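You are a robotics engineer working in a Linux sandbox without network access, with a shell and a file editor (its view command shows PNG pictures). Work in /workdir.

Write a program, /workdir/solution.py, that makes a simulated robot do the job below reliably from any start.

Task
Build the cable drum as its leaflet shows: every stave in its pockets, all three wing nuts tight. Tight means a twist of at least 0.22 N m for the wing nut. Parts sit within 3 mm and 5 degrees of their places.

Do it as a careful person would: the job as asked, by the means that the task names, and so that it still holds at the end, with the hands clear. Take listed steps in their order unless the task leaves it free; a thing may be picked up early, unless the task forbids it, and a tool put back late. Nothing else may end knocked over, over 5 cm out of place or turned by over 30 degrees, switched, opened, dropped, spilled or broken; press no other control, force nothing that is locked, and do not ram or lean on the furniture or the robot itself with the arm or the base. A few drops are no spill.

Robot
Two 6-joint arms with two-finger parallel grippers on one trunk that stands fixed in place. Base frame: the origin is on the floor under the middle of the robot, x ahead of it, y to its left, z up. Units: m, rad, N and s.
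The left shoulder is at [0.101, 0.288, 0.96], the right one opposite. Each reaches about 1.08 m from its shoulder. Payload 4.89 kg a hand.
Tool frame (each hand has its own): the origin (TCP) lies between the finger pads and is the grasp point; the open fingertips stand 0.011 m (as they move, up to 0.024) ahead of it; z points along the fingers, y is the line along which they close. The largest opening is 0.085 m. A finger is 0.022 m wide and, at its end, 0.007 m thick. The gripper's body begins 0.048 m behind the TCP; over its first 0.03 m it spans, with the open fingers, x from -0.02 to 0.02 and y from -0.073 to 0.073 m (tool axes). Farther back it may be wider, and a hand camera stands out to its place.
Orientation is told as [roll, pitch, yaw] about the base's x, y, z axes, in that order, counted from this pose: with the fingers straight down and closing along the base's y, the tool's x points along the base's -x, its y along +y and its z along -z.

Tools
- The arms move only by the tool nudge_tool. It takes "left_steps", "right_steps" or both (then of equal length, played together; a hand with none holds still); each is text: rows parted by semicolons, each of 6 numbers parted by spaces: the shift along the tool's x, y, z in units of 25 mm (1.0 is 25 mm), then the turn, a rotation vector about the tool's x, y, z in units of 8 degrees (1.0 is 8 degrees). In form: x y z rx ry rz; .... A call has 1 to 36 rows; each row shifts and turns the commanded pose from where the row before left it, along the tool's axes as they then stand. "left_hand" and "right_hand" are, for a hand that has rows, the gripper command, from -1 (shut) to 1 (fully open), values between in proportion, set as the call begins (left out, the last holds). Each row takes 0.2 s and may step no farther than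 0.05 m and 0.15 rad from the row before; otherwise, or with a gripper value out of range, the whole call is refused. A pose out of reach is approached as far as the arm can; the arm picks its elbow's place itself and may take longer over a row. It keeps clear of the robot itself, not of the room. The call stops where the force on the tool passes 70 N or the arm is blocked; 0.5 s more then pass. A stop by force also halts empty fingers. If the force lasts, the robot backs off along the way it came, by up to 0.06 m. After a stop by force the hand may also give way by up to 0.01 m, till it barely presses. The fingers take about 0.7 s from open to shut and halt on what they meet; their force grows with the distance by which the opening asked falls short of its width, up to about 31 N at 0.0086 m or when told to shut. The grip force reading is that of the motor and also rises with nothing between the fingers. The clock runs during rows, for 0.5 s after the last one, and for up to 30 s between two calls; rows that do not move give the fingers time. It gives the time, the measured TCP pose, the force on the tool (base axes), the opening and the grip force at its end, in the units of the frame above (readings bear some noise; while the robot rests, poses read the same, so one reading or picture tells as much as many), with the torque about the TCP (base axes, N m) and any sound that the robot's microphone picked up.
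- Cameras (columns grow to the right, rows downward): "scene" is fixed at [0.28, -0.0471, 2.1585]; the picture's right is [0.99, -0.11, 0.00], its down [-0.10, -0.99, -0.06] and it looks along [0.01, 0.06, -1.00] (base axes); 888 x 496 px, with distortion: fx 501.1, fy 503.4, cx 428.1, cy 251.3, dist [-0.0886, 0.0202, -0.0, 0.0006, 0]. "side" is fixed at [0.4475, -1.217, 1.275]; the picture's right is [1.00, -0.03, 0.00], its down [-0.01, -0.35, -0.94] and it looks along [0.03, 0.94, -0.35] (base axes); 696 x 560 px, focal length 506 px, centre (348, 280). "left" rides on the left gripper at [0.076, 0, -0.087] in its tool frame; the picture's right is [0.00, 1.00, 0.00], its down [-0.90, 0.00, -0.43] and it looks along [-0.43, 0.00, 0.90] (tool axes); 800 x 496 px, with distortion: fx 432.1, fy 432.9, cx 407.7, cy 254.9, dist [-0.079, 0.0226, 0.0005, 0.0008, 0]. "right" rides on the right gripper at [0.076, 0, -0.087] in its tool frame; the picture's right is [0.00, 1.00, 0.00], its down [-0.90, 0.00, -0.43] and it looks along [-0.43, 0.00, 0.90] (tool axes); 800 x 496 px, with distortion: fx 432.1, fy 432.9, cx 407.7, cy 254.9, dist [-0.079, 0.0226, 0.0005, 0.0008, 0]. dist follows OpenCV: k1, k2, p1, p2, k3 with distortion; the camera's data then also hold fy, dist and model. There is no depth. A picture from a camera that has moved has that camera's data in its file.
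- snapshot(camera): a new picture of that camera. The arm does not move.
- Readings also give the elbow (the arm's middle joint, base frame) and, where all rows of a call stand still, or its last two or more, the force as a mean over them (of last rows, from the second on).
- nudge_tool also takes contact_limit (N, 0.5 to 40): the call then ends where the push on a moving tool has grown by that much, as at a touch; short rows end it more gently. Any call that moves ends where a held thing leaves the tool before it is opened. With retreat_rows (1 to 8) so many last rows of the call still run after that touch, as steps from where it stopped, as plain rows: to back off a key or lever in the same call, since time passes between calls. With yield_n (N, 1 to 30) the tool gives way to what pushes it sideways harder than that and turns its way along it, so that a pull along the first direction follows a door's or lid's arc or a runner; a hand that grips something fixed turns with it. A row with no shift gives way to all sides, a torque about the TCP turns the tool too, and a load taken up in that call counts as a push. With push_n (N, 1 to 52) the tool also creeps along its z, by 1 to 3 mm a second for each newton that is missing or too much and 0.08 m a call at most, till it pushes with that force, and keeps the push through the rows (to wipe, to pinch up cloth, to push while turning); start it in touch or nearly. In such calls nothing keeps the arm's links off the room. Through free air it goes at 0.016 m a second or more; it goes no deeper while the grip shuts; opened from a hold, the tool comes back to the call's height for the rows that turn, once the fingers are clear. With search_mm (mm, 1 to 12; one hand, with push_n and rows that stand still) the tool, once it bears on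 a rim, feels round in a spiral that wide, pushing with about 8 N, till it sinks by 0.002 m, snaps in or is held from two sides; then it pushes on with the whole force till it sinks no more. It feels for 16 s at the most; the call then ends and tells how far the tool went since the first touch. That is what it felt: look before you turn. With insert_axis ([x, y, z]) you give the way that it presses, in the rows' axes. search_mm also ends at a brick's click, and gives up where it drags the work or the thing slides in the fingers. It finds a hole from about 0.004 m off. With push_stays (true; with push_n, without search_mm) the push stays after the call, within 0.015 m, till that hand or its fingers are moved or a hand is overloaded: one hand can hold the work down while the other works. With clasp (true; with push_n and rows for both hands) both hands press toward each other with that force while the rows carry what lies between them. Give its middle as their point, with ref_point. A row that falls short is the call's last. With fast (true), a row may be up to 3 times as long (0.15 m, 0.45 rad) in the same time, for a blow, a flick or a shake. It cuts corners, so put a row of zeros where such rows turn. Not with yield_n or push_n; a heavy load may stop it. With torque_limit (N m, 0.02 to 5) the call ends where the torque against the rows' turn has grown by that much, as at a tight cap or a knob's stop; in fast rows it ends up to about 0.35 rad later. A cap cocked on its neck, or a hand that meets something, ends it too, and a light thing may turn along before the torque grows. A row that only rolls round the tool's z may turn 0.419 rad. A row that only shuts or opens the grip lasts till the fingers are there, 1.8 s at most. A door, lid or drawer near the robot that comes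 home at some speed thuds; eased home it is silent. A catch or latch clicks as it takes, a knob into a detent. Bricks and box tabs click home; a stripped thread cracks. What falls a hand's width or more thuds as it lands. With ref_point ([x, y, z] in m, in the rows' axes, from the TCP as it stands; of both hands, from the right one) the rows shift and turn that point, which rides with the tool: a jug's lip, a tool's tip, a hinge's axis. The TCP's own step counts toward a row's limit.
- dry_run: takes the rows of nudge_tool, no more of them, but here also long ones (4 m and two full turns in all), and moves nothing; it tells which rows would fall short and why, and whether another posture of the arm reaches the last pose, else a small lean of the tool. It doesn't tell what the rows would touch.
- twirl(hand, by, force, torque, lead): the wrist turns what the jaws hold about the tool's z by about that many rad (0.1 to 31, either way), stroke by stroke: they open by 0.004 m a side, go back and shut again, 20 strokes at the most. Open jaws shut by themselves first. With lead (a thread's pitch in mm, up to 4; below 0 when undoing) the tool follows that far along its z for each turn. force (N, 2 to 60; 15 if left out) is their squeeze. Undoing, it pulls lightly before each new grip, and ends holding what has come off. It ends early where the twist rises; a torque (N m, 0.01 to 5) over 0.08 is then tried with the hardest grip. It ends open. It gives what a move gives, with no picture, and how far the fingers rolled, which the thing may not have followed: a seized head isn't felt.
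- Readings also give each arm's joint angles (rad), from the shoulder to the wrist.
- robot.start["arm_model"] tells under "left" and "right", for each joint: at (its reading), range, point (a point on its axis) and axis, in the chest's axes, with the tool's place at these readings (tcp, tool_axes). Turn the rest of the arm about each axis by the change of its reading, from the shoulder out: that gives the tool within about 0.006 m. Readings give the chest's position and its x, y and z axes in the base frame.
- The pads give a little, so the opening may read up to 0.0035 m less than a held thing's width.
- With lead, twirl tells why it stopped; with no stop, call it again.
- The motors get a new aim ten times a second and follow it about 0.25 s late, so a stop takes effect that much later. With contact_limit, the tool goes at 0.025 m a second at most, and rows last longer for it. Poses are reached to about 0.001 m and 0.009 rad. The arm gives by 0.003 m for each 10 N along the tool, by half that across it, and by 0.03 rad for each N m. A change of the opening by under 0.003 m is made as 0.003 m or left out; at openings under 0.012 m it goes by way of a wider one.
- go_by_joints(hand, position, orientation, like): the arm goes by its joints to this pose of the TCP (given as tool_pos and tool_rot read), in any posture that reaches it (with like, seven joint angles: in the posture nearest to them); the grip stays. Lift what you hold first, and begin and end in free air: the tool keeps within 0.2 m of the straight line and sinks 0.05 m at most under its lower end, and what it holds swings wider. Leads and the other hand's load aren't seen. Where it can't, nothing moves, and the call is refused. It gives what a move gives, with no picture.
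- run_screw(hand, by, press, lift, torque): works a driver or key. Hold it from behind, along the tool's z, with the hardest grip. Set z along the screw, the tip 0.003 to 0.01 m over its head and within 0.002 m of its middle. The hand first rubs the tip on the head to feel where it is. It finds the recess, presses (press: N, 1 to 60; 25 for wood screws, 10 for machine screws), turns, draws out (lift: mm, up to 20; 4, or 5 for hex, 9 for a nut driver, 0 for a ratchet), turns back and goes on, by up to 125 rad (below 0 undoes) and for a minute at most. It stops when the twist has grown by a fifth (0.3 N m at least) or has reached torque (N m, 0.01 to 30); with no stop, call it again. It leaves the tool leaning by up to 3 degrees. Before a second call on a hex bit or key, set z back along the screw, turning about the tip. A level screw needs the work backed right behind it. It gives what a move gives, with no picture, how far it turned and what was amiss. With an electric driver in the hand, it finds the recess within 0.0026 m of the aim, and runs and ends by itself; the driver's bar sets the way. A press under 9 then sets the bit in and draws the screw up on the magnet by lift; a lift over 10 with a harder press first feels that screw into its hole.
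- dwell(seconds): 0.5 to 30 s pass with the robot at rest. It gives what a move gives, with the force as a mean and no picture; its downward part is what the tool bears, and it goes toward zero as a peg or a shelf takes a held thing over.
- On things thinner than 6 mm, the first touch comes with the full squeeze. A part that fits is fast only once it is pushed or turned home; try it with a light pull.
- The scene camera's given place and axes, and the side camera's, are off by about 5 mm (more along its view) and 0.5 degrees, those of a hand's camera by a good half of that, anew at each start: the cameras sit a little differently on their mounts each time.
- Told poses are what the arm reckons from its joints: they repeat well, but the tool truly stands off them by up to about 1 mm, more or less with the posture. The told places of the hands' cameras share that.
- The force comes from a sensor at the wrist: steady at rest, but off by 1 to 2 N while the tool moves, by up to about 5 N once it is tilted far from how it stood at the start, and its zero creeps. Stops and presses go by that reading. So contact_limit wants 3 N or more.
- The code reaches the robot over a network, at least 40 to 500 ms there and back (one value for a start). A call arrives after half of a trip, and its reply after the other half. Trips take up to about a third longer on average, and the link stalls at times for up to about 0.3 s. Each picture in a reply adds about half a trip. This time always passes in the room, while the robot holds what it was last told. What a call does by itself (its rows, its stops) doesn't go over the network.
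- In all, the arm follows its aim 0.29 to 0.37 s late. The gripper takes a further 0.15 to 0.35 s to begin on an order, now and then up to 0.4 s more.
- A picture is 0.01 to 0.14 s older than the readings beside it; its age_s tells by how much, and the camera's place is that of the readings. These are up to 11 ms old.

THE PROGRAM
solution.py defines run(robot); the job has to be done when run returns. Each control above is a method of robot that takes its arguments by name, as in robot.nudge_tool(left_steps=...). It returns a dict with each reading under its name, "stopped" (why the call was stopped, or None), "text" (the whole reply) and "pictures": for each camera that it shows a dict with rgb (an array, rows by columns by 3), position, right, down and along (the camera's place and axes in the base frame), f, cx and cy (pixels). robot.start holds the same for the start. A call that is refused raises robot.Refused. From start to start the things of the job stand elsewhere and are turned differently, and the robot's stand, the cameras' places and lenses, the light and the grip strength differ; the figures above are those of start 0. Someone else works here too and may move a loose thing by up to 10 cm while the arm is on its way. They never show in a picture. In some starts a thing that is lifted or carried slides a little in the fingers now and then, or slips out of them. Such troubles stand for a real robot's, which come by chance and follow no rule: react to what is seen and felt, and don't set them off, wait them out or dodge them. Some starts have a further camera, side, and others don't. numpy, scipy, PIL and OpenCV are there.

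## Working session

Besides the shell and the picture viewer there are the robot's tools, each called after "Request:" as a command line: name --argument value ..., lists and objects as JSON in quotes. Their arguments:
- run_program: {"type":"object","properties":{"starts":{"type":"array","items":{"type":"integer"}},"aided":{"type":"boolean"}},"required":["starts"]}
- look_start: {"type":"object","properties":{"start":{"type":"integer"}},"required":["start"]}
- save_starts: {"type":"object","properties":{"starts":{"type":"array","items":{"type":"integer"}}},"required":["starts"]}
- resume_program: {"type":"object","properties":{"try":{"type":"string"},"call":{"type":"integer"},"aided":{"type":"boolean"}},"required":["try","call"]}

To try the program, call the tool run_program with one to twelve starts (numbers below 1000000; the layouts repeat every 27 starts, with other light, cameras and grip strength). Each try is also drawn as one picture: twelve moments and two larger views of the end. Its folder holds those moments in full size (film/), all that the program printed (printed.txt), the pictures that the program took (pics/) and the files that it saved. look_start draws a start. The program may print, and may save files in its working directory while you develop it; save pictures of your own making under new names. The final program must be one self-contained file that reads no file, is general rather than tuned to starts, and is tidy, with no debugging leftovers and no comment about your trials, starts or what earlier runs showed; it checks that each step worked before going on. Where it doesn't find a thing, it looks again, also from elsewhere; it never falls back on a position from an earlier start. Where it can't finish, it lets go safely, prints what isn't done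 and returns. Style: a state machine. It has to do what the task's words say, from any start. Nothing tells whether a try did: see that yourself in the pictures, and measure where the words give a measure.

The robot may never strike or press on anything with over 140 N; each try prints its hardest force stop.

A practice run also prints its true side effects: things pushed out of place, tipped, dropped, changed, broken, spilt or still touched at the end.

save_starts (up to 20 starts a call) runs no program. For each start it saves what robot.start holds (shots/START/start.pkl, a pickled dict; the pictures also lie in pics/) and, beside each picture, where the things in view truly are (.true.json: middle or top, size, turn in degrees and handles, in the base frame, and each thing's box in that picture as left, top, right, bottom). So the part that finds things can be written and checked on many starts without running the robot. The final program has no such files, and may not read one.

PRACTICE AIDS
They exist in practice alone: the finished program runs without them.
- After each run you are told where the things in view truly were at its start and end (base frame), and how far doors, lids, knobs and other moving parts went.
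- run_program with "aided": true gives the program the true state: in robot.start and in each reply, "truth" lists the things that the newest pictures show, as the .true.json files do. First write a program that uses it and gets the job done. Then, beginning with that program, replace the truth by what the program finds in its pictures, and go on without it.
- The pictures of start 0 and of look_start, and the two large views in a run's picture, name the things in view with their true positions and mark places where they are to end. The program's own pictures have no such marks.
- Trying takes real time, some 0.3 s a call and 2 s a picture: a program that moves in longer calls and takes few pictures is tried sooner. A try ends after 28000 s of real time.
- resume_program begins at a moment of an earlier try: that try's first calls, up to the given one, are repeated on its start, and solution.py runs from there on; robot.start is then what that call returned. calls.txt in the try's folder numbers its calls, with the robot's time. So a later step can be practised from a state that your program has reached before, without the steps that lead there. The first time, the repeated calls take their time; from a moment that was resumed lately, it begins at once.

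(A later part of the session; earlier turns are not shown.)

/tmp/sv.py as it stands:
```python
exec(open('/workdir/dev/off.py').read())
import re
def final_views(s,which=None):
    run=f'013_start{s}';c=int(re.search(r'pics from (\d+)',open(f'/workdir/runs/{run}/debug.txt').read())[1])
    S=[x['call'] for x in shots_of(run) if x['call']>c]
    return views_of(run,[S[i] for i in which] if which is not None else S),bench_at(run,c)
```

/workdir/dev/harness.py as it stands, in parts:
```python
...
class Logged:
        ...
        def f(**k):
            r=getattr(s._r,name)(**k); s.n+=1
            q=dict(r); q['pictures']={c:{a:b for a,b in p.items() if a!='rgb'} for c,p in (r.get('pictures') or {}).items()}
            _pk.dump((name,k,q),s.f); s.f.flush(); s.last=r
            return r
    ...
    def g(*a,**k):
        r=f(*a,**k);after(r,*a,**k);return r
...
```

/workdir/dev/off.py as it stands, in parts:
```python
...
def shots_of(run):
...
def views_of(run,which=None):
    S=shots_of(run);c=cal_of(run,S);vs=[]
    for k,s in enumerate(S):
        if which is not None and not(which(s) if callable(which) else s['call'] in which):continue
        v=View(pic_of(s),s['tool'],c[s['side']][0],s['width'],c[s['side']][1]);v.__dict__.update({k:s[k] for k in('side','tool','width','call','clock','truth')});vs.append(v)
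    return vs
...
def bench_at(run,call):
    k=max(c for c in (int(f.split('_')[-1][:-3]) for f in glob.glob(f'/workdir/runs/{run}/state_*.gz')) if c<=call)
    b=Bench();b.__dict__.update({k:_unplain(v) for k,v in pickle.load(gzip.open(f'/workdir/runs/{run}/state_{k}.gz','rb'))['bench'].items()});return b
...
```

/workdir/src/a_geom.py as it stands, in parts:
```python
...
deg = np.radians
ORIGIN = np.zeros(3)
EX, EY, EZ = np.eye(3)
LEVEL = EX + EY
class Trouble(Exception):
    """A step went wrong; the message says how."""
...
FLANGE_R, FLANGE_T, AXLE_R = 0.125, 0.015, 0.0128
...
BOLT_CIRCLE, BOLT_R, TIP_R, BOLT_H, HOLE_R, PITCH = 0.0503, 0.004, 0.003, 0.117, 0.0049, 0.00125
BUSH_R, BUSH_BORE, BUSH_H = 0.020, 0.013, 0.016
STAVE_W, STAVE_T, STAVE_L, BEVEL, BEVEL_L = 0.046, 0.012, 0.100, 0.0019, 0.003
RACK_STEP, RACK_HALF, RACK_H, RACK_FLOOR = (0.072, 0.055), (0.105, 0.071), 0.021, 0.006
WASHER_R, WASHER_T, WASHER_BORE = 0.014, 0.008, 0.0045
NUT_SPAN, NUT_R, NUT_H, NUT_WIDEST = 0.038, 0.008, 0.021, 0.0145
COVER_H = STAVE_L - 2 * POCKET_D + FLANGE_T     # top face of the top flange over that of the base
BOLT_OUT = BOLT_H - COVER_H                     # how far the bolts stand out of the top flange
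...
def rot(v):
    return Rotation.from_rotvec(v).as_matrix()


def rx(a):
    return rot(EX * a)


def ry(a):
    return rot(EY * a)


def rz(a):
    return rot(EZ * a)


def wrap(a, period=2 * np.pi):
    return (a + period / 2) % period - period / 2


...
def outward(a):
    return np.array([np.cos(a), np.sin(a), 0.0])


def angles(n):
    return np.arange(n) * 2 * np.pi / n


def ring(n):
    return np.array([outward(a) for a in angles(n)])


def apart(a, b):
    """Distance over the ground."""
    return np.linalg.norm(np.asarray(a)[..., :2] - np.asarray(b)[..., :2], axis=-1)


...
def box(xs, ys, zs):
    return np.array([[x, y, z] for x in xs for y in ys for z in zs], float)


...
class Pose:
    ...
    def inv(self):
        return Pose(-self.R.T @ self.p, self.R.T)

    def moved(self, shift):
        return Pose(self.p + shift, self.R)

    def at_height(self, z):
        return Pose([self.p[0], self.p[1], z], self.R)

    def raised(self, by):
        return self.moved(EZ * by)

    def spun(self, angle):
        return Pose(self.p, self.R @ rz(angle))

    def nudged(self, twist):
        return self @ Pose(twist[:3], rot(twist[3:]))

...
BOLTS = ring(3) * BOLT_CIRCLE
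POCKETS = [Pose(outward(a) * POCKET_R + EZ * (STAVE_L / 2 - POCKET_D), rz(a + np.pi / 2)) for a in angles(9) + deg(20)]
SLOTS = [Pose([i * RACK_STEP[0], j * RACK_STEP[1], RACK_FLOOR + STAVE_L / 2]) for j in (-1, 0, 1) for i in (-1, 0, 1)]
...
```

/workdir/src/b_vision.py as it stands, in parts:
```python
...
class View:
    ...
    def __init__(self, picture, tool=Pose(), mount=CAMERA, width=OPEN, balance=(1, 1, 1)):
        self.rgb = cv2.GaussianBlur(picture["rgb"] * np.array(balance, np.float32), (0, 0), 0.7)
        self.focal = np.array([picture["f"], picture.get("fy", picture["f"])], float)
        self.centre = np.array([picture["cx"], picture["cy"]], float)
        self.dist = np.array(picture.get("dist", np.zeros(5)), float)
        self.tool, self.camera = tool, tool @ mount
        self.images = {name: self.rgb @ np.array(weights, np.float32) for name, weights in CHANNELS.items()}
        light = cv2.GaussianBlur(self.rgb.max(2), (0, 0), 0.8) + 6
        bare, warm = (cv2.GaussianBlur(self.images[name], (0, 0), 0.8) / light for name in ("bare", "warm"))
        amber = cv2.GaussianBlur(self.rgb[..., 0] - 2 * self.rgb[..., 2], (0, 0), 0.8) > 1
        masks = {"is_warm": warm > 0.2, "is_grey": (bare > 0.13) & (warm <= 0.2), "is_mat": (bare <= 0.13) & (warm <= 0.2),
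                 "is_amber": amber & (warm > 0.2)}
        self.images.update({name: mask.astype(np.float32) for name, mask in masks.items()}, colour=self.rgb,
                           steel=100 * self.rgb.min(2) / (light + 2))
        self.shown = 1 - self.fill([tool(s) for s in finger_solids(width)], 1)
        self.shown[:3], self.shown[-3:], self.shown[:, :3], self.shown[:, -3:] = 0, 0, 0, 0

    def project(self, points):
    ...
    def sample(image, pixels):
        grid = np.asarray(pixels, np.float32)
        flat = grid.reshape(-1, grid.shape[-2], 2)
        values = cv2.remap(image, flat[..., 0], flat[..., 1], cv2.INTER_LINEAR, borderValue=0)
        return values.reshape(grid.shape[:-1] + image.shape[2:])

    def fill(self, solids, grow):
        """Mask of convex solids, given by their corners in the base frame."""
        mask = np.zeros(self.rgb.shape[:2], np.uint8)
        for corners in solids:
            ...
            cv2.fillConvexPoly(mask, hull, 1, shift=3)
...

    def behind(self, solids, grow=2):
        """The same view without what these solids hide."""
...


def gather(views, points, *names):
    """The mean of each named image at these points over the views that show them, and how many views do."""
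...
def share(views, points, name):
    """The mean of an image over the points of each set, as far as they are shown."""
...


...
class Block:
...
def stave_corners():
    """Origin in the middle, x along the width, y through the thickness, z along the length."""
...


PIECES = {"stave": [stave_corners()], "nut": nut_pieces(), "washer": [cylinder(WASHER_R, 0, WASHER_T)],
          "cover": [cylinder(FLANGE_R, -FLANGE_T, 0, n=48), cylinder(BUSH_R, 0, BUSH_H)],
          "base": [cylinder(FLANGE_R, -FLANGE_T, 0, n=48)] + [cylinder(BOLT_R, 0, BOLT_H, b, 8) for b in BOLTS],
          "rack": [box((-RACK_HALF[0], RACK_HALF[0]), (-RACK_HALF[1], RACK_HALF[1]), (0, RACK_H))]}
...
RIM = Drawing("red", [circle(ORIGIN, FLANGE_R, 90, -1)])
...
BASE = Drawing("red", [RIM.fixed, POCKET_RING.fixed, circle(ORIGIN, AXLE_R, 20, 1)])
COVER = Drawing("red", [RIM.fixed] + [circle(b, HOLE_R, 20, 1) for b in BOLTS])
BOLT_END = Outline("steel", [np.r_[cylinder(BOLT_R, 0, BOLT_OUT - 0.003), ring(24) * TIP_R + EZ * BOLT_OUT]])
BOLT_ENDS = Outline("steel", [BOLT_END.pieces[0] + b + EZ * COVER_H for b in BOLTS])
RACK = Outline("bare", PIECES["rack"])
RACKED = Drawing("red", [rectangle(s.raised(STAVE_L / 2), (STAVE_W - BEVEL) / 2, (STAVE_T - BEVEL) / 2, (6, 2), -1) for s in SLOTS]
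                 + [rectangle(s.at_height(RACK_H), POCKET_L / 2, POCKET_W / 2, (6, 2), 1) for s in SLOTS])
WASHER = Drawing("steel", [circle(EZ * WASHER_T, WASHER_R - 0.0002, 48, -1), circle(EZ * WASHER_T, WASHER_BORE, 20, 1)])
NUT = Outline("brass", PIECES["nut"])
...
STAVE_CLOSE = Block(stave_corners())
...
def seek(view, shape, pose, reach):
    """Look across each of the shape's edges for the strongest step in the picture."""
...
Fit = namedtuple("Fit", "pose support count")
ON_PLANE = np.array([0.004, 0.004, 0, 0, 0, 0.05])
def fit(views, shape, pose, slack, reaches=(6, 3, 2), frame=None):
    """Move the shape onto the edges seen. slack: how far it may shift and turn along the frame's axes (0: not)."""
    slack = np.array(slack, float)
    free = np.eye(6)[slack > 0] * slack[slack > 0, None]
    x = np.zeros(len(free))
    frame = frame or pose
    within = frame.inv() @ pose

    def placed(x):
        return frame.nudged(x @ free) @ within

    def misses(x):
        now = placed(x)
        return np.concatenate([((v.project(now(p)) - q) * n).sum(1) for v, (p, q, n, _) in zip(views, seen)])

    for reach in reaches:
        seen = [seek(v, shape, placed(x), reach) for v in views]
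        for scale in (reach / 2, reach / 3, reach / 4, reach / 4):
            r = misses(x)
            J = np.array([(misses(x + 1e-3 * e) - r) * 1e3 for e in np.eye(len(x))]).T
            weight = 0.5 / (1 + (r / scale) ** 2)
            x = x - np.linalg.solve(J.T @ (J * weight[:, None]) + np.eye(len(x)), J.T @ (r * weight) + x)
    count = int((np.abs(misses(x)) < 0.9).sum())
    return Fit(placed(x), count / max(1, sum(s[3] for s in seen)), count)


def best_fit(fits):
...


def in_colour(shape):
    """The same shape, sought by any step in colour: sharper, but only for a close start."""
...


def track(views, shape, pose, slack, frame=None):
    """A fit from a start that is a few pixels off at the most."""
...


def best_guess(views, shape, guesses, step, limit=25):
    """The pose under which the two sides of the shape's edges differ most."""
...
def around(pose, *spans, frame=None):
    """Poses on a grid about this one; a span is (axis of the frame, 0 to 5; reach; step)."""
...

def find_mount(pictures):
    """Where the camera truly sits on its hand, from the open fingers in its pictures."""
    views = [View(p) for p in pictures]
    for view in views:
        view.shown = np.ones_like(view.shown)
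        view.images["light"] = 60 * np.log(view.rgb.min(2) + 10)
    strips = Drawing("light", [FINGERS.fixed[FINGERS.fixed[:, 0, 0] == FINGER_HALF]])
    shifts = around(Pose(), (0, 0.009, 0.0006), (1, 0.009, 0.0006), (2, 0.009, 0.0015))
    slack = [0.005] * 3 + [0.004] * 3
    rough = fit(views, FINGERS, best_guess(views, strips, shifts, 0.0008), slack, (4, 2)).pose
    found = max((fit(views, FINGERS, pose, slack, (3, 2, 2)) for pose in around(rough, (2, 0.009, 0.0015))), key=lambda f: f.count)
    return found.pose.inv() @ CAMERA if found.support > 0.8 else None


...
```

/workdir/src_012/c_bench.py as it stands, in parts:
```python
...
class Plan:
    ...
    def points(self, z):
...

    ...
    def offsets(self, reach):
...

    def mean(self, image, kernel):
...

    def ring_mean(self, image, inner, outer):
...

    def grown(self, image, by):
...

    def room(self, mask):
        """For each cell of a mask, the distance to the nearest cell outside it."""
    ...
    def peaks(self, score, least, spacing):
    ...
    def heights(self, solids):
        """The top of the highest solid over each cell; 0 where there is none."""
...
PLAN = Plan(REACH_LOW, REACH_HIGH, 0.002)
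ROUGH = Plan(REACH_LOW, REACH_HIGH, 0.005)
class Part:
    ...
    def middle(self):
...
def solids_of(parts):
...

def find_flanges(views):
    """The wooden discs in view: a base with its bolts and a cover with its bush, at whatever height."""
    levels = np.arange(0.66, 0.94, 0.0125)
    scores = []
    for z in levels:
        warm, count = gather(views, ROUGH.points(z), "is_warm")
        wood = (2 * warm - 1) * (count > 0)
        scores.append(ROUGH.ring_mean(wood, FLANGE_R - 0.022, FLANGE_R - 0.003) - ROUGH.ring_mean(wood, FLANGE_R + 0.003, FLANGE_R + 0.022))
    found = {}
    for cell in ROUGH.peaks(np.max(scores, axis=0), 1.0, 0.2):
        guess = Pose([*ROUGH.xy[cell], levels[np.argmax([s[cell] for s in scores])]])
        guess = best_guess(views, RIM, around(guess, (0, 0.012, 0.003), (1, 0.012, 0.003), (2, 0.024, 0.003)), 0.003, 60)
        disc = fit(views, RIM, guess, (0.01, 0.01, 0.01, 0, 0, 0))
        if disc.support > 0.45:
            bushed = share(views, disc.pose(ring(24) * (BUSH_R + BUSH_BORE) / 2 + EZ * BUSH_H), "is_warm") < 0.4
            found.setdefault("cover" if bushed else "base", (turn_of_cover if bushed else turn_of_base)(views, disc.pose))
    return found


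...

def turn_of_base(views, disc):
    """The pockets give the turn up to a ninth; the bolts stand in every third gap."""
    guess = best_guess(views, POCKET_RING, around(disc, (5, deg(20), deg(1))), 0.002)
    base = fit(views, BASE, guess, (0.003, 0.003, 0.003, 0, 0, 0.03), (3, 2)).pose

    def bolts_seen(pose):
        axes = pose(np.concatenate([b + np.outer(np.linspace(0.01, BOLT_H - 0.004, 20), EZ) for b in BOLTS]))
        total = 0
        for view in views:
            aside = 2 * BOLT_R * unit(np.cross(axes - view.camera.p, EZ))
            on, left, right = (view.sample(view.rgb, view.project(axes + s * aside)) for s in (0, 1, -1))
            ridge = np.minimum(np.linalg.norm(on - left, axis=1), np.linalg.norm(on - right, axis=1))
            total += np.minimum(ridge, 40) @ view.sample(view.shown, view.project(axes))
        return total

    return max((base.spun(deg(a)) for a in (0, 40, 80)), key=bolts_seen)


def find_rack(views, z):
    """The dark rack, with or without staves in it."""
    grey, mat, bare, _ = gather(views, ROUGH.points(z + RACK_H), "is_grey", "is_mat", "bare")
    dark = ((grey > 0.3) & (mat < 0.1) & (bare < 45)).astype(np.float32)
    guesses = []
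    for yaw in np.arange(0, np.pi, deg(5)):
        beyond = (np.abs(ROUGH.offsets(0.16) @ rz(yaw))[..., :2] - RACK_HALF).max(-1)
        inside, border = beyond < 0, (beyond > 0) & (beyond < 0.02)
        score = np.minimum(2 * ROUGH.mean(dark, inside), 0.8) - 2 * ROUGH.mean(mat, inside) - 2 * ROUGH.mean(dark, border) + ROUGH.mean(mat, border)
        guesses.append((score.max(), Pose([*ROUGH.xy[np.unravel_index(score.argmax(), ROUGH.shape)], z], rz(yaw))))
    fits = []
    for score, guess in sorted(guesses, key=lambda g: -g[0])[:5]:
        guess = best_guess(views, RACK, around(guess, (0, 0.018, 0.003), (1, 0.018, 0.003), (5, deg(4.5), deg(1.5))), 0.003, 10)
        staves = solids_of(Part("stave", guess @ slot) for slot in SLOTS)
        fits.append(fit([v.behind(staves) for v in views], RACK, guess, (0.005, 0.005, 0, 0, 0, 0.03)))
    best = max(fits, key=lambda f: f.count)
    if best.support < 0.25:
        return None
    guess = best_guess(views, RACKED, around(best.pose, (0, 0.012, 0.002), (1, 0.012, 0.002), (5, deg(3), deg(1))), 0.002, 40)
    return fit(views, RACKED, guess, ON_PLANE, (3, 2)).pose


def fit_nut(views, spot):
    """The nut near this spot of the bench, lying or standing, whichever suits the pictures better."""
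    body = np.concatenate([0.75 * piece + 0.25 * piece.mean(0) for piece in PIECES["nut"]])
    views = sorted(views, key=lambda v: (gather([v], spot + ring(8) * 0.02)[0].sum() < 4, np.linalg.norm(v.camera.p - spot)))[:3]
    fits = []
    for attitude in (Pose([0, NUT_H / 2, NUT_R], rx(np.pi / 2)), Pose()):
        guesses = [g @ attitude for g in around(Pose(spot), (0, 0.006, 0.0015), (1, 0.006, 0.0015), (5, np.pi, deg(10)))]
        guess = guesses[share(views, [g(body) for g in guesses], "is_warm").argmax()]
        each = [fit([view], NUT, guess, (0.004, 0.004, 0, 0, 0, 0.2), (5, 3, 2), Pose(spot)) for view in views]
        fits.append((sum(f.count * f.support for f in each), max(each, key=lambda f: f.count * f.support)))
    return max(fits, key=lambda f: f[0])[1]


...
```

```bash
cd /workdir; cp -r src src_013; python3 - <<'E'
s=open('src/b_vision.py').read()
s=s.replace('''    def placed(x):
        return frame.nudged(x @ free) @ within''','''    def posed(x):
        return frame.nudged(x @ free) @ within''').replace("now = placed(x)","now = posed(x)").replace("seek(v, shape, placed(x), reach)","seek(v, shape, posed(x), reach)").replace("return Fit(placed(x),","return Fit(posed(x),")
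s=s.replace('''        amber = cv2.GaussianBlur(self.rgb[..., 0] - 2 * self.rgb[..., 2], (0, 0), 0.8) > 1
        masks = {"is_warm": warm > 0.2, "is_grey": (bare > 0.13) & (warm <= 0.2), "is_mat": (bare <= 0.13) & (warm <= 0.2),
                 "is_amber": amber & (warm > 0.2)}
        self.images.update({name: mask.astype(np.float32) for name, mask in masks.items()}, colour=self.rgb,
                           steel=100 * self.rgb.min(2) / (light + 2))
''','''        red, _, blue = cv2.split(cv2.GaussianBlur(self.rgb, (0, 0), 0.8))
        amber = np.clip(14 * (0.52 - blue / (red + 1)), -1, 1)      # staves and nuts are more amber than the flanges
        masks = {"is_warm": warm > 0.2, "is_grey": (bare > 0.13) & (warm <= 0.2), "is_mat": (bare <= 0.13) & (warm <= 0.2),
                 "is_amber": (warm > 0.2) & (amber > 0.3), "is_wood": (warm > 0.2) & (amber <= 0.3)}
        self.images.update({name: mask.astype(np.float32) for name, mask in masks.items()}, colour=self.rgb, amber=amber,
                           steel=100 * self.rgb.min(2) / (light + 2))
''')
s=s.replace('''def find_mount(pictures):''','''def placed(p, R, points):
    """The points under each of many poses, which are given as an array of places and an array of turns."""
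    return points @ R.transpose(0, 2, 1) + p[:, None]


def evolve(score, p, R, shift, turn, flock=200, brood=12):
    """Random search: the best poses of each region are shaken ever more gently. Gives (score, pose), the best first."""
    rng, value = np.random.default_rng(0), score(p, R)
    order = np.argsort(-value)
    regions = np.round(np.c_[p / (3 * shift), np.abs(R[:, 2]) / (3 * turn)])
    order = order[np.sort(np.unique(regions[order], axis=0, return_index=True)[1])]
    for scale in np.geomspace(1, 0.06, 30):
        order = order[:int(flock * max(scale, 0.3))]
        p, R, value = p[order], R[order], value[order]
        ps = np.repeat(p, brood, 0) + rng.normal(0, shift * scale, (len(p) * brood, 3))
        Rs = Rotation.from_rotvec(rng.normal(0, turn * scale, ps.shape)).as_matrix() @ np.repeat(R, brood, 0)
        values = score(ps, Rs)
        best = values.reshape(-1, brood).argmax(1) + np.arange(len(p)) * brood
        better = values[best] > value
        p[better], R[better], value[better] = ps[best[better]], Rs[best[better]], values[best[better]]
        order = np.argsort(-value)
    return [(value[i], Pose(p[i], R[i])) for i in order]


def find_mount(pictures):''')
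open('src/b_vision.py','w').write(s)

s=open('src/c_bench.py').read()
a=s.index('def find_flanges');b=s.index('def turn_of_base')
s=s[:a]+'''LEVELS = np.arange(0.66, 0.96, 0.0125)


def find_cover(views):
    """The top flange, however it lies: a steel bush in the middle of a wooden disc."""
    bushes = []
    for z in LEVELS:
        grey, warm, _ = gather(views, ROUGH.points(z), "is_grey", "is_warm")
        likeness = ROUGH.ring_mean(grey, BUSH_BORE, BUSH_R) + ROUGH.ring_mean(warm, 0.03, 0.1)
        bushes += [[*ROUGH.xy[cell], z] for cell in ROUGH.peaks(likeness, 1.1, 0.03)]
    if not bushes:
        return None
    R = np.array([rot(outward(a) * deg(lean)) for lean in (0, 7, 15, 25, 35, 45, 55) for a in angles(1 + min(lean, 15))] * len(bushes))
    p = np.repeat(bushes, len(R) // len(bushes), 0) - R[:, :, 2] * BUSH_H

    def score(p, R):
        inner, outer = (gather(views, placed(p, R, ring(30) * (FLANGE_R + s)), "red")[0] for s in (-0.003, 0.003))
        return (np.clip(inner - outer, -10, 60).mean(1) / 60 + share(views, placed(p, R, ring(12) * 0.11), "is_warm")
                + share(views, placed(p, R, ring(8) * (BUSH_R + BUSH_BORE) / 2 + EZ * BUSH_H), "is_grey"))

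    disc = best_fit(fit(views, RIM, pose, (0.004, 0.004, 0.004, 0.03, 0.03, 0)) for _, pose in evolve(score, p, R, 0.006, 0.05, 60)[:4])
    if disc.support < 0.4:
        return None
    holes = np.concatenate([b + np.r_[ring(12) * 0.003, ring(6) * 0.010] for b in BOLTS])
    turns = around(disc.pose, (5, deg(60), deg(1)))
    return turns[share(views, [t(holes) for t in turns], "is_wood").argmin()]


def find_base(views):
    """The wooden disc that lies flat in these views, at whatever height."""
    scores = []
    for z in LEVELS:
        warm, count = gather(views, ROUGH.points(z), "is_warm")
        wood = (2 * warm - 1) * (count > 0)
        scores.append(ROUGH.ring_mean(wood, FLANGE_R - 0.022, FLANGE_R - 0.003) - ROUGH.ring_mean(wood, FLANGE_R + 0.003, FLANGE_R + 0.022))
    for cell in ROUGH.peaks(np.max(scores, axis=0), 0.7, 0.2):
        guess = Pose([*ROUGH.xy[cell], LEVELS[np.argmax([s[cell] for s in scores])]])
        guess = best_guess(views, RIM, around(guess, (0, 0.018, 0.003), (1, 0.018, 0.003), (2, 0.03, 0.003)), 0.003, 60)
        disc = fit(views, RIM, guess, (0.01, 0.01, 0.01, 0, 0, 0))
        if disc.support > 0.4:
            return turn_of_base(views, disc.pose)
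    return None


'''+s[b:]
a=s.index('def fit_nut')
s=s[:a]+'''def rested(kind, R):
    """The pose of a part that is turned so, with its middle over the origin and its lowest point level with it."""
    part = Part(kind, Pose(ORIGIN, R))
    return part.pose.moved(-part.middle * LEVEL - EZ * part.corners[:, 2].min())


# A nut comes to rest on its side, upright, on its wing tips, on one wing or upside down.
NUT_RESTS = [rested("nut", R) for R in (rx(deg(90)), rx(0), rx(deg(118)), rx(deg(97)) @ rz(deg(16)), rx(deg(97)) @ rz(deg(-16)),
                                        ry(deg(49)), rx(np.pi))]
NUT_BODY = np.concatenate([0.75 * piece + 0.25 * piece.mean(0) for piece in PIECES["nut"]])


def fit_nut(views, spot):
    """The nut that rests near this spot of a level surface, in the attitude that suits the pictures best."""
    views = sorted(views, key=lambda v: (gather([v], spot + ring(8) * 0.02)[0].sum() < 4, np.linalg.norm(v.camera.p - spot)))[:3]
    steps = np.arange(-5, 6) * 0.0015
    p = np.tile(spot + box(steps, steps, (0,)), (36, 1))
    R = np.repeat([rz(a) for a in angles(36)], len(steps) ** 2, 0)
    fits = []
    for rank, rest in enumerate(NUT_RESTS):
        body = placed(p, R, rest(NUT_BODY))
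        best = (2 * share(views, body, "is_warm") + share(views, body, "is_amber")).argmax()
        guess = Pose(p[best], R[best]) @ rest
        each = [fit([view], NUT, guess, (0.004, 0.004, 0, 0, 0, 0.2), (5, 3, 2), Pose(spot)) for view in views]
        fits.append((sum(f.count * f.support for f in each) * (1.1 if rank < 2 else 1), best_fit(each)))
    return max(fits, key=lambda f: f[0])[1]


def fit_washer(views, spot):
    return best_fit(fit([view], WASHER, Pose(spot), (0.004, 0.004, 0, 0, 0, 0)) for view in views)


def find_small_parts(views, region, z, ground):
    """Washers and nuts on a level surface of this colour class, the surest first."""
    brass = "is_amber" if ground == "is_wood" else "is_warm"
    plain, grey, warm, count = gather(views, PLAN.points(z + WASHER_T), ground, "is_grey", brass)
    seen = ((count > 0) & region).astype(np.float32)

    def ring_share(image, inner, outer):
        return PLAN.ring_mean(image * seen, inner, outer) / np.maximum(PLAN.ring_mean(seen, inner, outer), 0.4)

    if ground == "is_grey":
        spots = [best_guess(views, in_colour(WASHER), [Pose(p) for p in PLAN.points(z)[region]], 0.0012).p]
    else:
        score = (ring_share(grey, 0.0065, 0.0125) - ring_share(grey, 0.016, 0.02)) * (ring_share(plain, 0.016, 0.022) > 0.4)
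        spots = [np.array([*PLAN.xy[cell], z]) for cell in PLAN.peaks(score, 0.5, 0.025)]
    fits = [("washer", fit_washer(views, spot)) for spot in spots]
    score = (ring_share(warm, 0, 0.017) - ring_share(warm, 0.024, 0.028)) * (ring_share(plain, 0.022, 0.028) > 0.4)
    for cell in PLAN.peaks(score, 0.12, 0.035)[:6]:
        weight = warm * seen * (apart(PLAN.xy, PLAN.xy[cell]) < 0.024)
        fits.append(("nut", fit_nut(views, np.array([*np.tensordot(weight, PLAN.xy, 2) / weight.sum(), z]))))
    return [Part(kind, f.pose) for kind, f in sorted(fits, key=lambda f: -f[1].support) if f.support > 0.55 and f.count > 12]


class StaveSearch:
    """Explains the amber in the pictures stave by stave."""

    HALF = np.array([STAVE_W, STAVE_T, STAVE_L]) / 2
    BODY = box((-0.0195, -0.007, 0.007, 0.0195), (-0.0035, 0.0035), np.linspace(-0.046, 0.046, 6))
    SIGNS = box((-1, 1), (-1, 1), (-1, 1))
    EDGES = np.argwhere(np.tril((SIGNS[:, None] != SIGNS).sum(2) == 1))

    def __init__(self, views, flanges):
        self.views, self.found = views, []
        self.votes = [v.shown * np.where(v.images["is_warm"] > 0, np.where(v.fill(flanges, 2) > 0, v.images["amber"], 1), -2) for v in views]
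        self.tones = [np.log(v.rgb[..., 0] + 10) for v in views]
        self.fresh = [v.shown.copy() for v in views]

    def accept(self, pose):
        """What this stave explains counts for less from now on."""
        self.found.append(pose)
        for view, votes, fresh in zip(self.views, self.votes, self.fresh):
            np.minimum(votes, 1 - 0.6 * view.fill([pose(stave_corners())], 2), out=votes)
            cv2.polylines(fresh, view.project(pose(self.SIGNS * self.HALF))[self.EDGES].round().astype(np.int32), False, 0, 5)

    def by_colour(self, points):
        total = count = 0
        for view, votes in zip(self.views, self.votes):
            pixels = view.project(points)
            total, count = total + view.sample(votes, pixels).mean(-1), count + view.sample(view.shown, pixels).mean(-1)
        return total / np.maximum(count, min(3, len(self.views) - 0.5))

    def by_edges(self, p, R):
        corners, total, count = placed(p, R, self.SIGNS * (self.HALF - 0.0004)), 0, 0
        for view, tone, fresh in zip(self.views, self.tones, self.fresh):
            eye = np.einsum("ni,nij->nj", view.camera.p - p, R)
            a, b = view.project(corners)[:, self.EDGES].astype(np.float32).transpose(2, 0, 1, 3)
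            length = np.linalg.norm(b - a, axis=2) + 0.01
            weight = np.tile(np.sqrt(length) * (eye[:, None] * self.SIGNS[self.EDGES].mean(1) > self.HALF).any(2), 4)
            across = np.tile((b - a)[..., ::-1] * np.float32((2, -2)) / length[..., None], (4, 1))
            pixels = np.concatenate([a + (b - a) * t for t in (0.12, 0.37, 0.63, 0.88)], axis=1)
            step = np.minimum(4 * np.abs(view.sample(tone, pixels + across) - view.sample(tone, pixels - across)), 1)
            total = total + np.average(step * view.sample(fresh, pixels), 1, weight + 1e-6)
            count = count + np.average(view.sample(view.shown, pixels), 1, weight + 1e-6)
        return total / np.maximum(count, min(3, len(self.views) - 0.5))

    def standing_in(self, place, lean):
        """The pose of the stave in a slot or a pocket, where it stands straight or leans by this much; None if there is none."""
        poses = [place @ Pose(EZ * -0.042, rx(a)) @ Pose(EZ * 0.042) for a in (0, lean, -lean)]
        p, R = np.array([pose.p for pose in poses]), np.array([pose.R for pose in poses])
        colour = self.by_colour(placed(p, R, self.BODY[self.BODY[:, 2] > -0.035]))
        return poses[np.argmax(colour + self.by_edges(p, R) + (0.05, 0, 0))] if colour.max() > 0.62 else None

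    def stray(self, floor, region):
        """The pose of one more stave, which rests anyhow on this height map; None if there is none."""
        rng, ground = np.random.default_rng(0), floor[region].min()
        cells = np.concatenate([ROUGH.points(z)[region[PLAN.index(ROUGH.xy)]] for z in ground + np.arange(0.006, 0.125, 0.008)])
        cells = cells[cells[:, 2] > floor[PLAN.index(cells)]]
        cells = cells[np.concatenate([self.by_colour(c[:, None]) for c in np.array_split(cells, len(cells) // 20000 + 1)]) > 0.45]
        if len(cells) < 10:
            return None
        R = Rotation.from_quat(rng.normal(size=(15000, 4))).as_matrix()
        for k, attitude in enumerate((rx(0), rx(np.pi / 2), ry(np.pi / 2))):
            R[k::6] = Rotation.from_rotvec(rng.uniform(0, np.pi, (2500, 1)) * EZ).as_matrix() @ attitude
        p = cells[rng.integers(len(cells), size=len(R))] + R[:, :, 2] * rng.uniform(-0.035, 0.035, (len(R), 1))

        def score(p, R):
            body = placed(p, R, self.BODY)
            over = body[..., 2] - floor[PLAN.index(body)]
            sunk, afloat = np.maximum(-over, 0).mean(1), np.maximum(over.min(1) - 0.005, 0)
            shared = sum((np.abs(other.inv()(body)) < self.HALF + 0.001).all(2).mean(1) for other in self.found)
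            return self.by_colour(body) + self.by_edges(p, R) - 90 * sunk - 3 * afloat - shared - 2 * (~region[PLAN.index(body)]).mean(1)

        distinct = []
        for value, pose in evolve(score, p, R, 0.007, 0.2):
            if all(np.linalg.norm(pose.p - other.p) > 0.004 or np.abs(pose.R.T @ other.R).diagonal().min() < 0.99 for _, other in distinct):
                distinct.append((value, pose))
        views = [v.behind([other(stave_corners()) for other in self.found], 0) for v in self.views]
        fits = [(value, fit(views, STAVE_CLOSE, pose, [0.002] * 3 + [0.04] * 3, (3, 2))) for value, pose in distinct[:8]]
        value, best = max(fits, key=lambda f: f[0] + f[1].support)
        if value < 0.9 or best.support < 0.42:
            return None
        return best.pose if best.pose.R[2, 2] > 0 else best.pose @ Pose(ORIGIN, rx(np.pi))
'''
open('src/c_bench.py','w').write(s)
E
cat > src/d_world.py <<'E'


# ---------------------------------------------------------------- what is known of the bench
class Bench:
    """Where the things are and how far the work has come."""

    def __init__(self):
        self.z, self.z_felt = None, False
        self.base = self.cover = self.rack = None
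        self.cover_home = None
        self.loose = []                     # staves, washers and nuts that are not built in yet
        self.table = self.clutter = None    # maps: the bench top, and the heights of things unknown
        self.filled = set()                 # pockets with a stave
        self.covered = False
        self.washered, self.nutted, self.tight = set(), set(), set()    # bolts

    def pocket(self, index):
        return self.base.pose @ POCKETS[index]

    def on_bolt(self, index, height=0.0):
        """A pose on a bolt's axis, so high over the top flange."""
        return self.base.pose @ Pose(BOLTS[index] + EZ * (COVER_H + height))

    def spare(self, *kinds):
        return [part for part in self.loose if part.kind in kinds]

    def missing(self, kind):
        built, needed = {"stave": (self.filled, POCKETS), "washer": (self.washered, BOLTS), "nut": (self.nutted, BOLTS)}[kind]
        return len(needed) - len(built) - len(self.spare(kind))

    def seated(self):
        return [Part("stave", self.pocket(i)) for i in self.filled]

    def fastened(self):
        return [Part("washer", self.on_bolt(i)) for i in self.washered] + [Part("nut", self.on_bolt(i, WASHER_T)) for i in self.nutted]

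    def parts(self):
        return [p for p in (self.base, self.cover, self.rack) if p] + self.seated() + self.fastened() + self.loose

    def racked(self, part):
        return part.pose.lean < 0.02 and min(np.linalg.norm(self.rack.pose(slot.p) - part.middle) for slot in SLOTS) < 0.004

    @property
    def cover_in_the_way(self):
        return not self.covered and apart(self.cover.middle, self.base.middle) < 2 * FLANGE_R - 0.01

    def height_for(self, hang=0.0):
        """How high the TCP travels, with so much hanging under it."""
        top = max(self.z + FLANGE_T + BOLT_H, self.cover.corners[:, 2].max() if self.cover.resting else 0)
        return top + 0.015 + max(hang, 0.05)

    def floors(self):
        """The level surfaces that stand out of the mat, as solids."""
        return [part.pose(PIECES[part.kind][0]) for part in (self.base, self.rack, self.cover) if part.pose.lean < 0.03]

    # ------------------------------------------------------------ surveys
    def update(self, views):
        self.update_flanges(views)
        self.update_rack([v.behind(solids_of([self.base, self.cover] + self.seated())) for v in views])
        self.loose = []
        if self.covered:
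            self.update_nuts(views)
        elif not self.cover_in_the_way:
            self.update_staves(views)
        self.update_maps(views)
        self.update_small_parts(views)
        self.update_maps(views)

    def update_flanges(self, views):
        cover = find_cover(views)
        if cover is None:
            raise Trouble("the top flange is not in sight")
        if self.covered and cover.lean < 0.04 and abs(cover.p[2] - self.on_bolt(0).p[2]) < 0.005:
            self.move_drum(cover)
            return
        self.covered = False
        cover = fit(views, COVER, cover, (0.003, 0.003, 0.003, 0.02, 0.02, 0.03), (3, 2)).pose
        self.cover = Part("cover", Pose(cover.p, rz(cover.yaw)) if cover.lean < 0.025 else cover)
        self.cover_home = self.cover_home or self.cover.pose
        if self.base and self.cover_in_the_way:
            return
        views = [v.behind(solids_of([self.cover])) for v in views]
        base = find_base(views)
        if base is None:
            raise Trouble("the base flange is not in sight")
        if not self.z_felt:
            self.z = base.p[2] - FLANGE_T
        if self.filled and apart(base.p, self.base.middle) < 0.006:
            self.refit_bolts(views)
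        else:
            self.base, self.filled = Part("base", base.at_height(self.z + FLANGE_T)), set()
            self.refit_base(views, least=0.2)

    def update_rack(self, views):
        rack = find_rack(views, self.z, self.rack and self.rack.pose.at_height(self.z))
        if rack is None and self.rack is None:
            raise Trouble("the stave rack is not in sight")
        self.rack = Part("rack", rack or self.rack.pose)

    def stave_search(self, views):
        return StaveSearch([v.behind(solids_of([self.base])[1:], 1) for v in views], [solids_of([p])[0] for p in (self.base, self.cover)])

    def check_pockets(self, search):
        """Only a stave that stands straight in its pocket counts as set; one that leans there is loose."""
        poses = {i: search.standing_in(self.pocket(i), deg(12.5)) for i in range(len(POCKETS))}
        self.filled = {i for i, pose in poses.items() if pose and pose.lean < 0.01}
        self.loose += [Part("stave", pose) for i, pose in poses.items() if pose and i not in self.filled]

    def update_staves(self, views):
        search = self.stave_search(views)
        self.check_pockets(search)
        self.loose += [Part("stave", pose) for pose in (search.standing_in(self.rack.pose @ slot, deg(9)) for slot in SLOTS) if pose]
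        if self.missing("stave") > 0:
            self.update_maps(views)
            bulky = PLAN.grown((PLAN.room(self.clutter > 0) > 0.035).astype(np.uint8), 0.045) > 0
            for part in self.seated() + self.loose:
                search.accept(part.pose)
            while self.missing("stave") > 0 and (pose := search.stray(np.maximum(self.z, PLAN.heights(self.floors())), self.table & ~bulky)):
                search.accept(pose)
                self.loose.append(Part("stave", pose))

    def update_nuts(self, views):
        """A nut that has not been turned onto its bolt is loose, even if it sits there."""
        for index in range(len(BOLTS)):
            there = share(views, self.on_bolt(index, BOLT_OUT - 0.0015)(ring(12) * 0.006), "is_amber") > 0.4
            if not there:
                self.nutted.discard(index)
                self.tight.discard(index)
            elif index not in self.nutted:
                view = min(views, key=lambda v: apart(v.camera.p + EX * 0.05, self.on_bolt(index).p))
                self.loose.append(Part("nut", self.find_nut(index, view, BOLT_OUT - 0.002)))

    def update_small_parts(self, views):
        """Look on the mat, and for what is still missing on the flanges and on the rack."""
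        grounds = [(None, self.z, "is_mat"), (self.cover, self.cover.middle[2], "is_wood"), (self.rack, self.z + RACK_H, "is_grey")]
        for part, z, colour in grounds + [(self.base, self.z + FLANGE_T, "is_wood")]:
            if self.missing("washer") <= 0 and self.missing("nut") <= 0:
                break
            region = PLAN.heights(solids_of([part])) > 0 if part else PLAN.room(self.table) > 0.006
            hiding = [solid for solid in solids_of(self.parts()) if solid[:, 2].max() > z + 0.003]
            for found in find_small_parts([v.behind(hiding) for v in views], region, z, colour):
                bolt = min(range(len(BOLTS)), key=lambda i: apart(self.on_bolt(i).p, found.middle))
                if self.missing(found.kind) <= 0:
                    continue
                if self.covered and found.kind == "washer" and np.linalg.norm(self.on_bolt(bolt).p - found.pose.p) < 0.005:
                    self.washered.add(bolt)
                else:
                    self.loose.append(found)

    def update_maps(self, views):
        """Whatever is on the bench and is neither mat nor a known part is taken to rise steeply from its edge."""
        solids = solids_of(self.parts())
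        mat = gather([v.behind(solids) for v in views], PLAN.points(self.z), "is_mat")[0] > 0.45
        known = mat | (PLAN.grown(PLAN.heights(solids), 0.006) > 0)
        _, labels = cv2.connectedComponents((PLAN.room(known) > 0.012).astype(np.uint8))
        top = PLAN.grown((labels == labels[PLAN.index(self.base.middle)]).astype(np.uint8), 0.012)
        self.table = cv2.fillConvexPoly(np.zeros_like(top), cv2.convexHull(cv2.findNonZero(top)), 1) > 0
        unknown = ~known & (PLAN.room(self.table) > 0.01)
        unknown &= PLAN.grown((PLAN.room(unknown) > 0.005).astype(np.uint8), 0.008) > 0
        self.clutter = unknown * (self.z + np.minimum(0.01 + 2 * PLAN.room(~known), 0.28)).astype(np.float32)

    # ------------------------------------------------------------ close looks
    def move_drum(self, pose):
        """Follow the drum to where it is seen, keeping the numbers of its bolts and pockets."""
        turn = wrap(pose.yaw - self.base.pose.yaw, deg(120))
        self.base.pose = Pose([*pose.p[:2], self.z + FLANGE_T], self.base.pose.R @ rz(turn))
        if self.covered:
            self.cover.pose = self.base.pose.raised(COVER_H)

    def refit_base(self, views, hiding=(), least=0.3):
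        views = [v.behind(solids_of([self.base])[1:] + solids_of(self.seated() + list(hiding))) for v in views]
        found = fit(views, BASE, self.base.pose, ON_PLANE, (9, 5, 2))
        if found.support < least or found.count < 40:
            raise Trouble("the base flange is not where it was")
        self.move_drum(found.pose)

    def refit_bolts(self, views):
        """Follow the base by the tips of its bolts, which no stave hides."""
        guesses = around(self.base.pose, (0, 0.006, 0.001), (1, 0.006, 0.001), (5, deg(7), deg(1)))
        found = fit(views, BOLT_ENDS, best_guess(views, BOLT_ENDS, guesses, 0.001), ON_PLANE, (3, 2))
        if found.support < 0.3 or found.count < 20:
            raise Trouble("the bolts are not where they were")
        self.move_drum(found.pose)

    def refit_drum(self, view):
        """Follow the closed drum by its top flange."""
        found = fit([view.behind(solids_of(self.fastened()))], COVER, self.cover.pose, (0.004, 0.004, 0.002, 0.005, 0.005, 0.01), (9, 5, 2))
        if found.support < 0.3 or found.count < 15 or abs(found.pose.p[2] - self.cover.middle[2]) > 0.004:
            raise Trouble("the top flange does not sit on the drum")
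        self.move_drum(found.pose)

    def refit(self, part, view):
        """Find a loose part or the top flange again in a close picture."""
        eye, frame = view.camera.p, Pose(part.middle)
        nearer = [p for p in self.loose + self.seated() if p is not part and np.linalg.norm(p.middle - eye) < np.linalg.norm(part.middle - eye)]
        views = [view.behind(solids_of(nearer + [self.base])[:-4 if self.covered else None] if part is not self.cover else [])]
        shape = {"stave": STAVE_CLOSE, "nut": NUT, "washer": WASHER, "cover": COVER}[part.kind]
        guess = best_guess(views, shape, around(part.pose, (0, 0.007, 0.001), (1, 0.007, 0.001), frame=frame), 0.001)
        found = track(views, shape, guess, ON_PLANE * (1, 1, 0, 0, 0, part.kind != "washer"), frame)
        if part.kind == "nut":
            other = fit_nut(views, np.array([*found.pose(EZ * NUT_H / 2)[:2], part.corners[:, 2].min()]))
            found = other if other.count * other.support > 1.25 * found.count * found.support else found
        if found.support < 0.45 or found.count < 10:
            raise Trouble(f"the {part.kind} is not where it was")
        return found.pose

    def find_bolt(self, index, view):
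        """Where a bolt's axis meets the top flange, from a close picture of its end or of its washer."""
        shape = WASHER if index in self.washered else BOLT_END
        guess = best_guess([view], shape, around(self.on_bolt(index), (0, 0.006, 0.0005), (1, 0.006, 0.0005)), 0.0007)
        found = track([view], shape, guess, (0.002, 0.002, 0, 0, 0, 0))
        if found.support < 0.25:
            raise Trouble("the bolt is not where it was")
        return found.pose

    def find_nut(self, index, view, height=WASHER_T + 0.003):
        """The pose of the nut that sits about so high on a bolt."""
        guesses = around(self.on_bolt(index, height), (0, 0.005, 0.001), (1, 0.005, 0.001), (2, 0.004, 0.002))
        turns = [best_guess([view], NUT, [g.spun(a) for g in guesses], 0.001) for a in angles(36)[:18]]
        found = best_fit(fit([view], NUT, t, (0.001, 0.001, 0.003, 0, 0, 0.1), (4,)) for t in turns)
        found = track([view], NUT, found.pose, (0.001, 0.001, 0.002, 0, 0, 0.1))
        if found.support < 0.45:
            raise Trouble("no nut is seen on the bolt")
        return found.pose
E
python3 - <<'E'
s=open('/workdir/src/c_bench.py').read()
a=s.index('def find_rack');b=s.index('def rested')
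s=s[:a]+'''def find_rack(views, z, last=None):
    """The dark rack, with or without staves in it."""
    grey, mat, bare, _ = gather(views, ROUGH.points(z + RACK_H), "is_grey", "is_mat", "bare")
    dark = ((grey > 0.3) & (mat < 0.1) & (bare < 45)).astype(np.float32)
    guesses = [(np.inf, last)] if last else []
    for yaw in np.arange(0, np.pi, deg(5)):
        beyond = (np.abs(ROUGH.offsets(0.16) @ rz(yaw))[..., :2] - RACK_HALF).max(-1)
        inside, border = beyond < 0, (beyond > 0) & (beyond < 0.02)
        score = np.minimum(2 * ROUGH.mean(dark, inside), 0.8) - 2 * ROUGH.mean(mat, inside) - 2 * ROUGH.mean(dark, border) + ROUGH.mean(mat, border)
        guesses.append((score.max(), Pose([*ROUGH.xy[np.unravel_index(score.argmax(), ROUGH.shape)], z], rz(yaw))))
    fits = []
    for score, guess in sorted(guesses, key=lambda g: -g[0])[:5]:
        guess = best_guess(views, RACK, around(guess, (0, 0.018, 0.003), (1, 0.018, 0.003), (5, deg(4.5), deg(1.5))), 0.003, 10)
        staves = solids_of(Part("stave", guess @ slot) for slot in SLOTS)
        fits.append(fit([v.behind(staves) for v in views], RACK, guess, (0.005, 0.005, 0, 0, 0, 0.03)))
    best = max(fits, key=lambda f: f.count)
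    if best.support < 0.25:
        return None
    guess = best_guess(views, RACKED, around(best.pose, (0, 0.012, 0.002), (1, 0.012, 0.002), (5, deg(3), deg(1))), 0.002, 40)
    return fit(views, RACKED, guess, ON_PLANE, (3, 2)).pose


'''+s[b:]
open('/workdir/src/c_bench.py','w').write(s)
s=open('/workdir/src/d_world.py').read()
s=s.replace('''        top = max(self.z + FLANGE_T + BOLT_H, self.cover.corners[:, 2].max() if self.cover.resting else 0)
''','''        top = max(self.z + FLANGE_T + BOLT_H, *(part.corners[:, 2].max() for part in self.loose + [self.cover]))
''')
open('/workdir/src/d_world.py','w').write(s)
E
cat > /tmp/up.py <<'E'
exec(open('/tmp/sv.py').read())
import traceback
NAMES={'stave':'drum stave','washer':'thick washer','nut':'wing nut','cover':'bushed drum flange','base':'bolted drum flange'}
def judge(b,V,tag,t0):
    T={}
    for v in V:
        for t in v.truth or []: T[t['name'],tuple(np.round(t['centre'],2))]=t
    T=[t for t in T.values() if t['centre'][2]>0.7];out=[];used=set()
    for p in b.parts():
        if p.kind=='rack':continue
        c=[t for t in T if t['name']==NAMES[p.kind]]
        m=p.middle+p.pose.R[:,2]*{'base':0.051}.get(p.kind,0)
        if not c: out.append(f'{p.kind}?');continue
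        t=min(c,key=lambda t:np.linalg.norm(t['centre']-m));e=(m-t['centre'])*1000;tilt=np.degrees(np.arccos(np.clip(p.pose.R[2,2],-1,1)))
        dt=abs(tilt-t['tilt']) if p.kind=='nut' else abs(min(tilt,180-tilt)-min(t['tilt'],180-t['tilt']))
        dy=np.degrees(wrap(p.pose.yaw-deg(t['yaw']+90),deg(120))) if p.kind in('base','cover') else np.degrees(wrap(p.pose.yaw-deg(t['yaw']),np.pi)) if p.kind=='nut' else 0
        if np.linalg.norm(e)<15: used.add(id(t))
        if np.linalg.norm(e)>3.2 or dt>(12 if p.kind=='nut' else 4) or abs(dy)>(6 if p.kind=='nut' else 1.6): out.append(f"{p.kind} at {(m*1000).round()} err {e.round(1)} tilt {tilt:.0f}/{t['tilt']} yaw {dy:.0f}")
    out+=[f"MISSED {t['name']} {t['centre']} {t['tilt']}" for t in T if id(t) not in used and t['name'] in NAMES.values()]
    print(tag,'%.0fs'%(time.time()-t0),'filled',len(b.filled),'cov',b.covered,[len(b.spare(k)) for k in('stave','washer','nut')],*['\n     '+o for o in out],flush=True)
def surveys(run):
    """(first call, last call) of each survey of a run"""
    S=shots_of(run);out=[]
    for k in range(len(S)-6):
        if [s['side'][0] for s in S[k:k+7]]==list('rrrllll') and all(s['width']>0.084 and s['tool'].p[2]>1.04 for s in S[k:k+7]):
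            if k and S[k-1]['side']=='right' and S[k-1]['tool'].p[2]>1.04 and S[k-1]['width']>0.084: out.append([s['call'] for s in S[k-1:k+7]])
            else: out.append([s['call'] for s in S[k:k+7]])
    return out
def test(run,calls,first):
    V=views_of(run,calls);b=Bench() if first else bench_at(run,calls[0])
    if not first: b.cover_home=b.cover.pose
    t0=time.time()
    try: b.update(V);judge(b,V,f'{run}[{calls[0]}]',t0)
    except Trouble as e: print(run,calls[0],'TROUBLE',e)
    except Exception: print(run,calls[0]);traceback.print_exc()
    return b,V
if __name__=='__main__':
    for a in sys.argv[1:]:
        run,_,which=a.partition(':');S=surveys(run)
        for k,calls in enumerate(S):
            if which=='' or which=='later' and k or which.lstrip('-').isdigit() and k==int(which)%len(S): test(run,calls,k==0)
E
python3 /tmp/up.py 013_start13 013_start14:-2 013_start16:-2 013_start17:-2 013_start18:-2 013_start19:-2 013_start20:-2
```

```text
013_start13[3] 8s filled 0 cov False [9, 3, 3] 
     nut at [782.  93. 748.] err [129.1 -39.8  -0.1] tilt 90/90 yaw -63
013_start13[66] 11s filled 0 cov False [9, 3, 3] 
     nut at [636. 326. 746.] err [ 1.   0.2 -1.8] tilt 118/90 yaw -0 
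     nut at [651. 249. 747.] err [ 4.  72.3 -2.5] tilt 97/0 yaw 14
013_start13[84] 11s filled 0 cov False [9, 3, 3] 
     nut at [650. 250. 747.] err [ 3.  73.4 -2.5] tilt 97/0 yaw 15
013_start13[161] 21s filled 2 cov False [5, 3, 2] 
     nut at [ 679. -124.  747.] err [ 1.4  0.8 -3.5] tilt 97/72 yaw -5 
     nut at [650. 251. 747.] err [-220.6  -11.5  -22.5] tilt 97/90 yaw -81 
     MISSED drum stave [0.917, 0.077, 0.746] 90 
     MISSED drum stave [0.898, 0.123, 0.767] 98 
     MISSED wing nut [0.871, 0.262, 0.77] 90
013_start13[177] 24s filled 2 cov False [5, 2, 1] 
     nut at [651. 249. 747.] err [-219.7  -13.   -22.5] tilt 97/90 yaw -83 
     MISSED drum stave [0.917, 0.077, 0.746] 90 
     MISSED drum stave [0.898, 0.123, 0.767] 98 
     MISSED thick washer [0.853, 0.25, 0.766] 0 
     MISSED wing nut [0.871, 0.262, 0.77] 90 
     MISSED wing nut [0.678, -0.125, 0.751] 72
013_start14[245] 19s filled 4 cov False [5, 3, 1] 
     nut at [644. 324. 747.] err [-54.2 360.6 -12.5] tilt 97/134 yaw -16 
     MISSED wing nut [0.708, -0.06, 0.763] 59 
     MISSED wing nut [0.698, -0.037, 0.76] 134
013_start16[155] 19s filled 3 cov False [6, 3, 3] 
     nut at [690. 432. 748.] err [-36.9 195.7  -2.4] tilt 90/180 yaw 76
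013_start17[168] 21s filled 3 cov False [6, 1, 3] 
     nut at [775. 317. 747.] err [-96.9 -87.1  -0.6] tilt 97/90 yaw 26 
     MISSED thick washer [0.789, -0.195, 0.753] 90
013_start18[159] 20s filled 2 cov False [7, 2, 1] 
     nut at [853. 382. 749.] err [ -5.1 307.7   0.8] tilt 90/90 yaw 72 
     MISSED thick washer [0.805, -0.004, 0.759] 0 
     MISSED wing nut [0.777, -0.034, 0.762] 119 
     MISSED wing nut [0.858, 0.074, 0.748] 90
013_start19[189] 21s filled 4 cov False [5, 3, 3] 
     stave at [766.  49. 795.] err [-2.9 -6.1 -2.1] tilt 13/4 yaw 0 
     nut at [750. 141. 749.] err [ 78.7 137.5 -10.6] tilt 0/113 yaw -41 
     nut at [674. 298. 746.] err [ 0.6  0.6 -2.1] tilt 118/90 yaw 1
013_start20[180] 20s filled 6 cov False [3, 3, 2] 
     nut at [699.  -5. 761.] err [  28.8 -333.6   13.2] tilt 118/90 yaw 25
```

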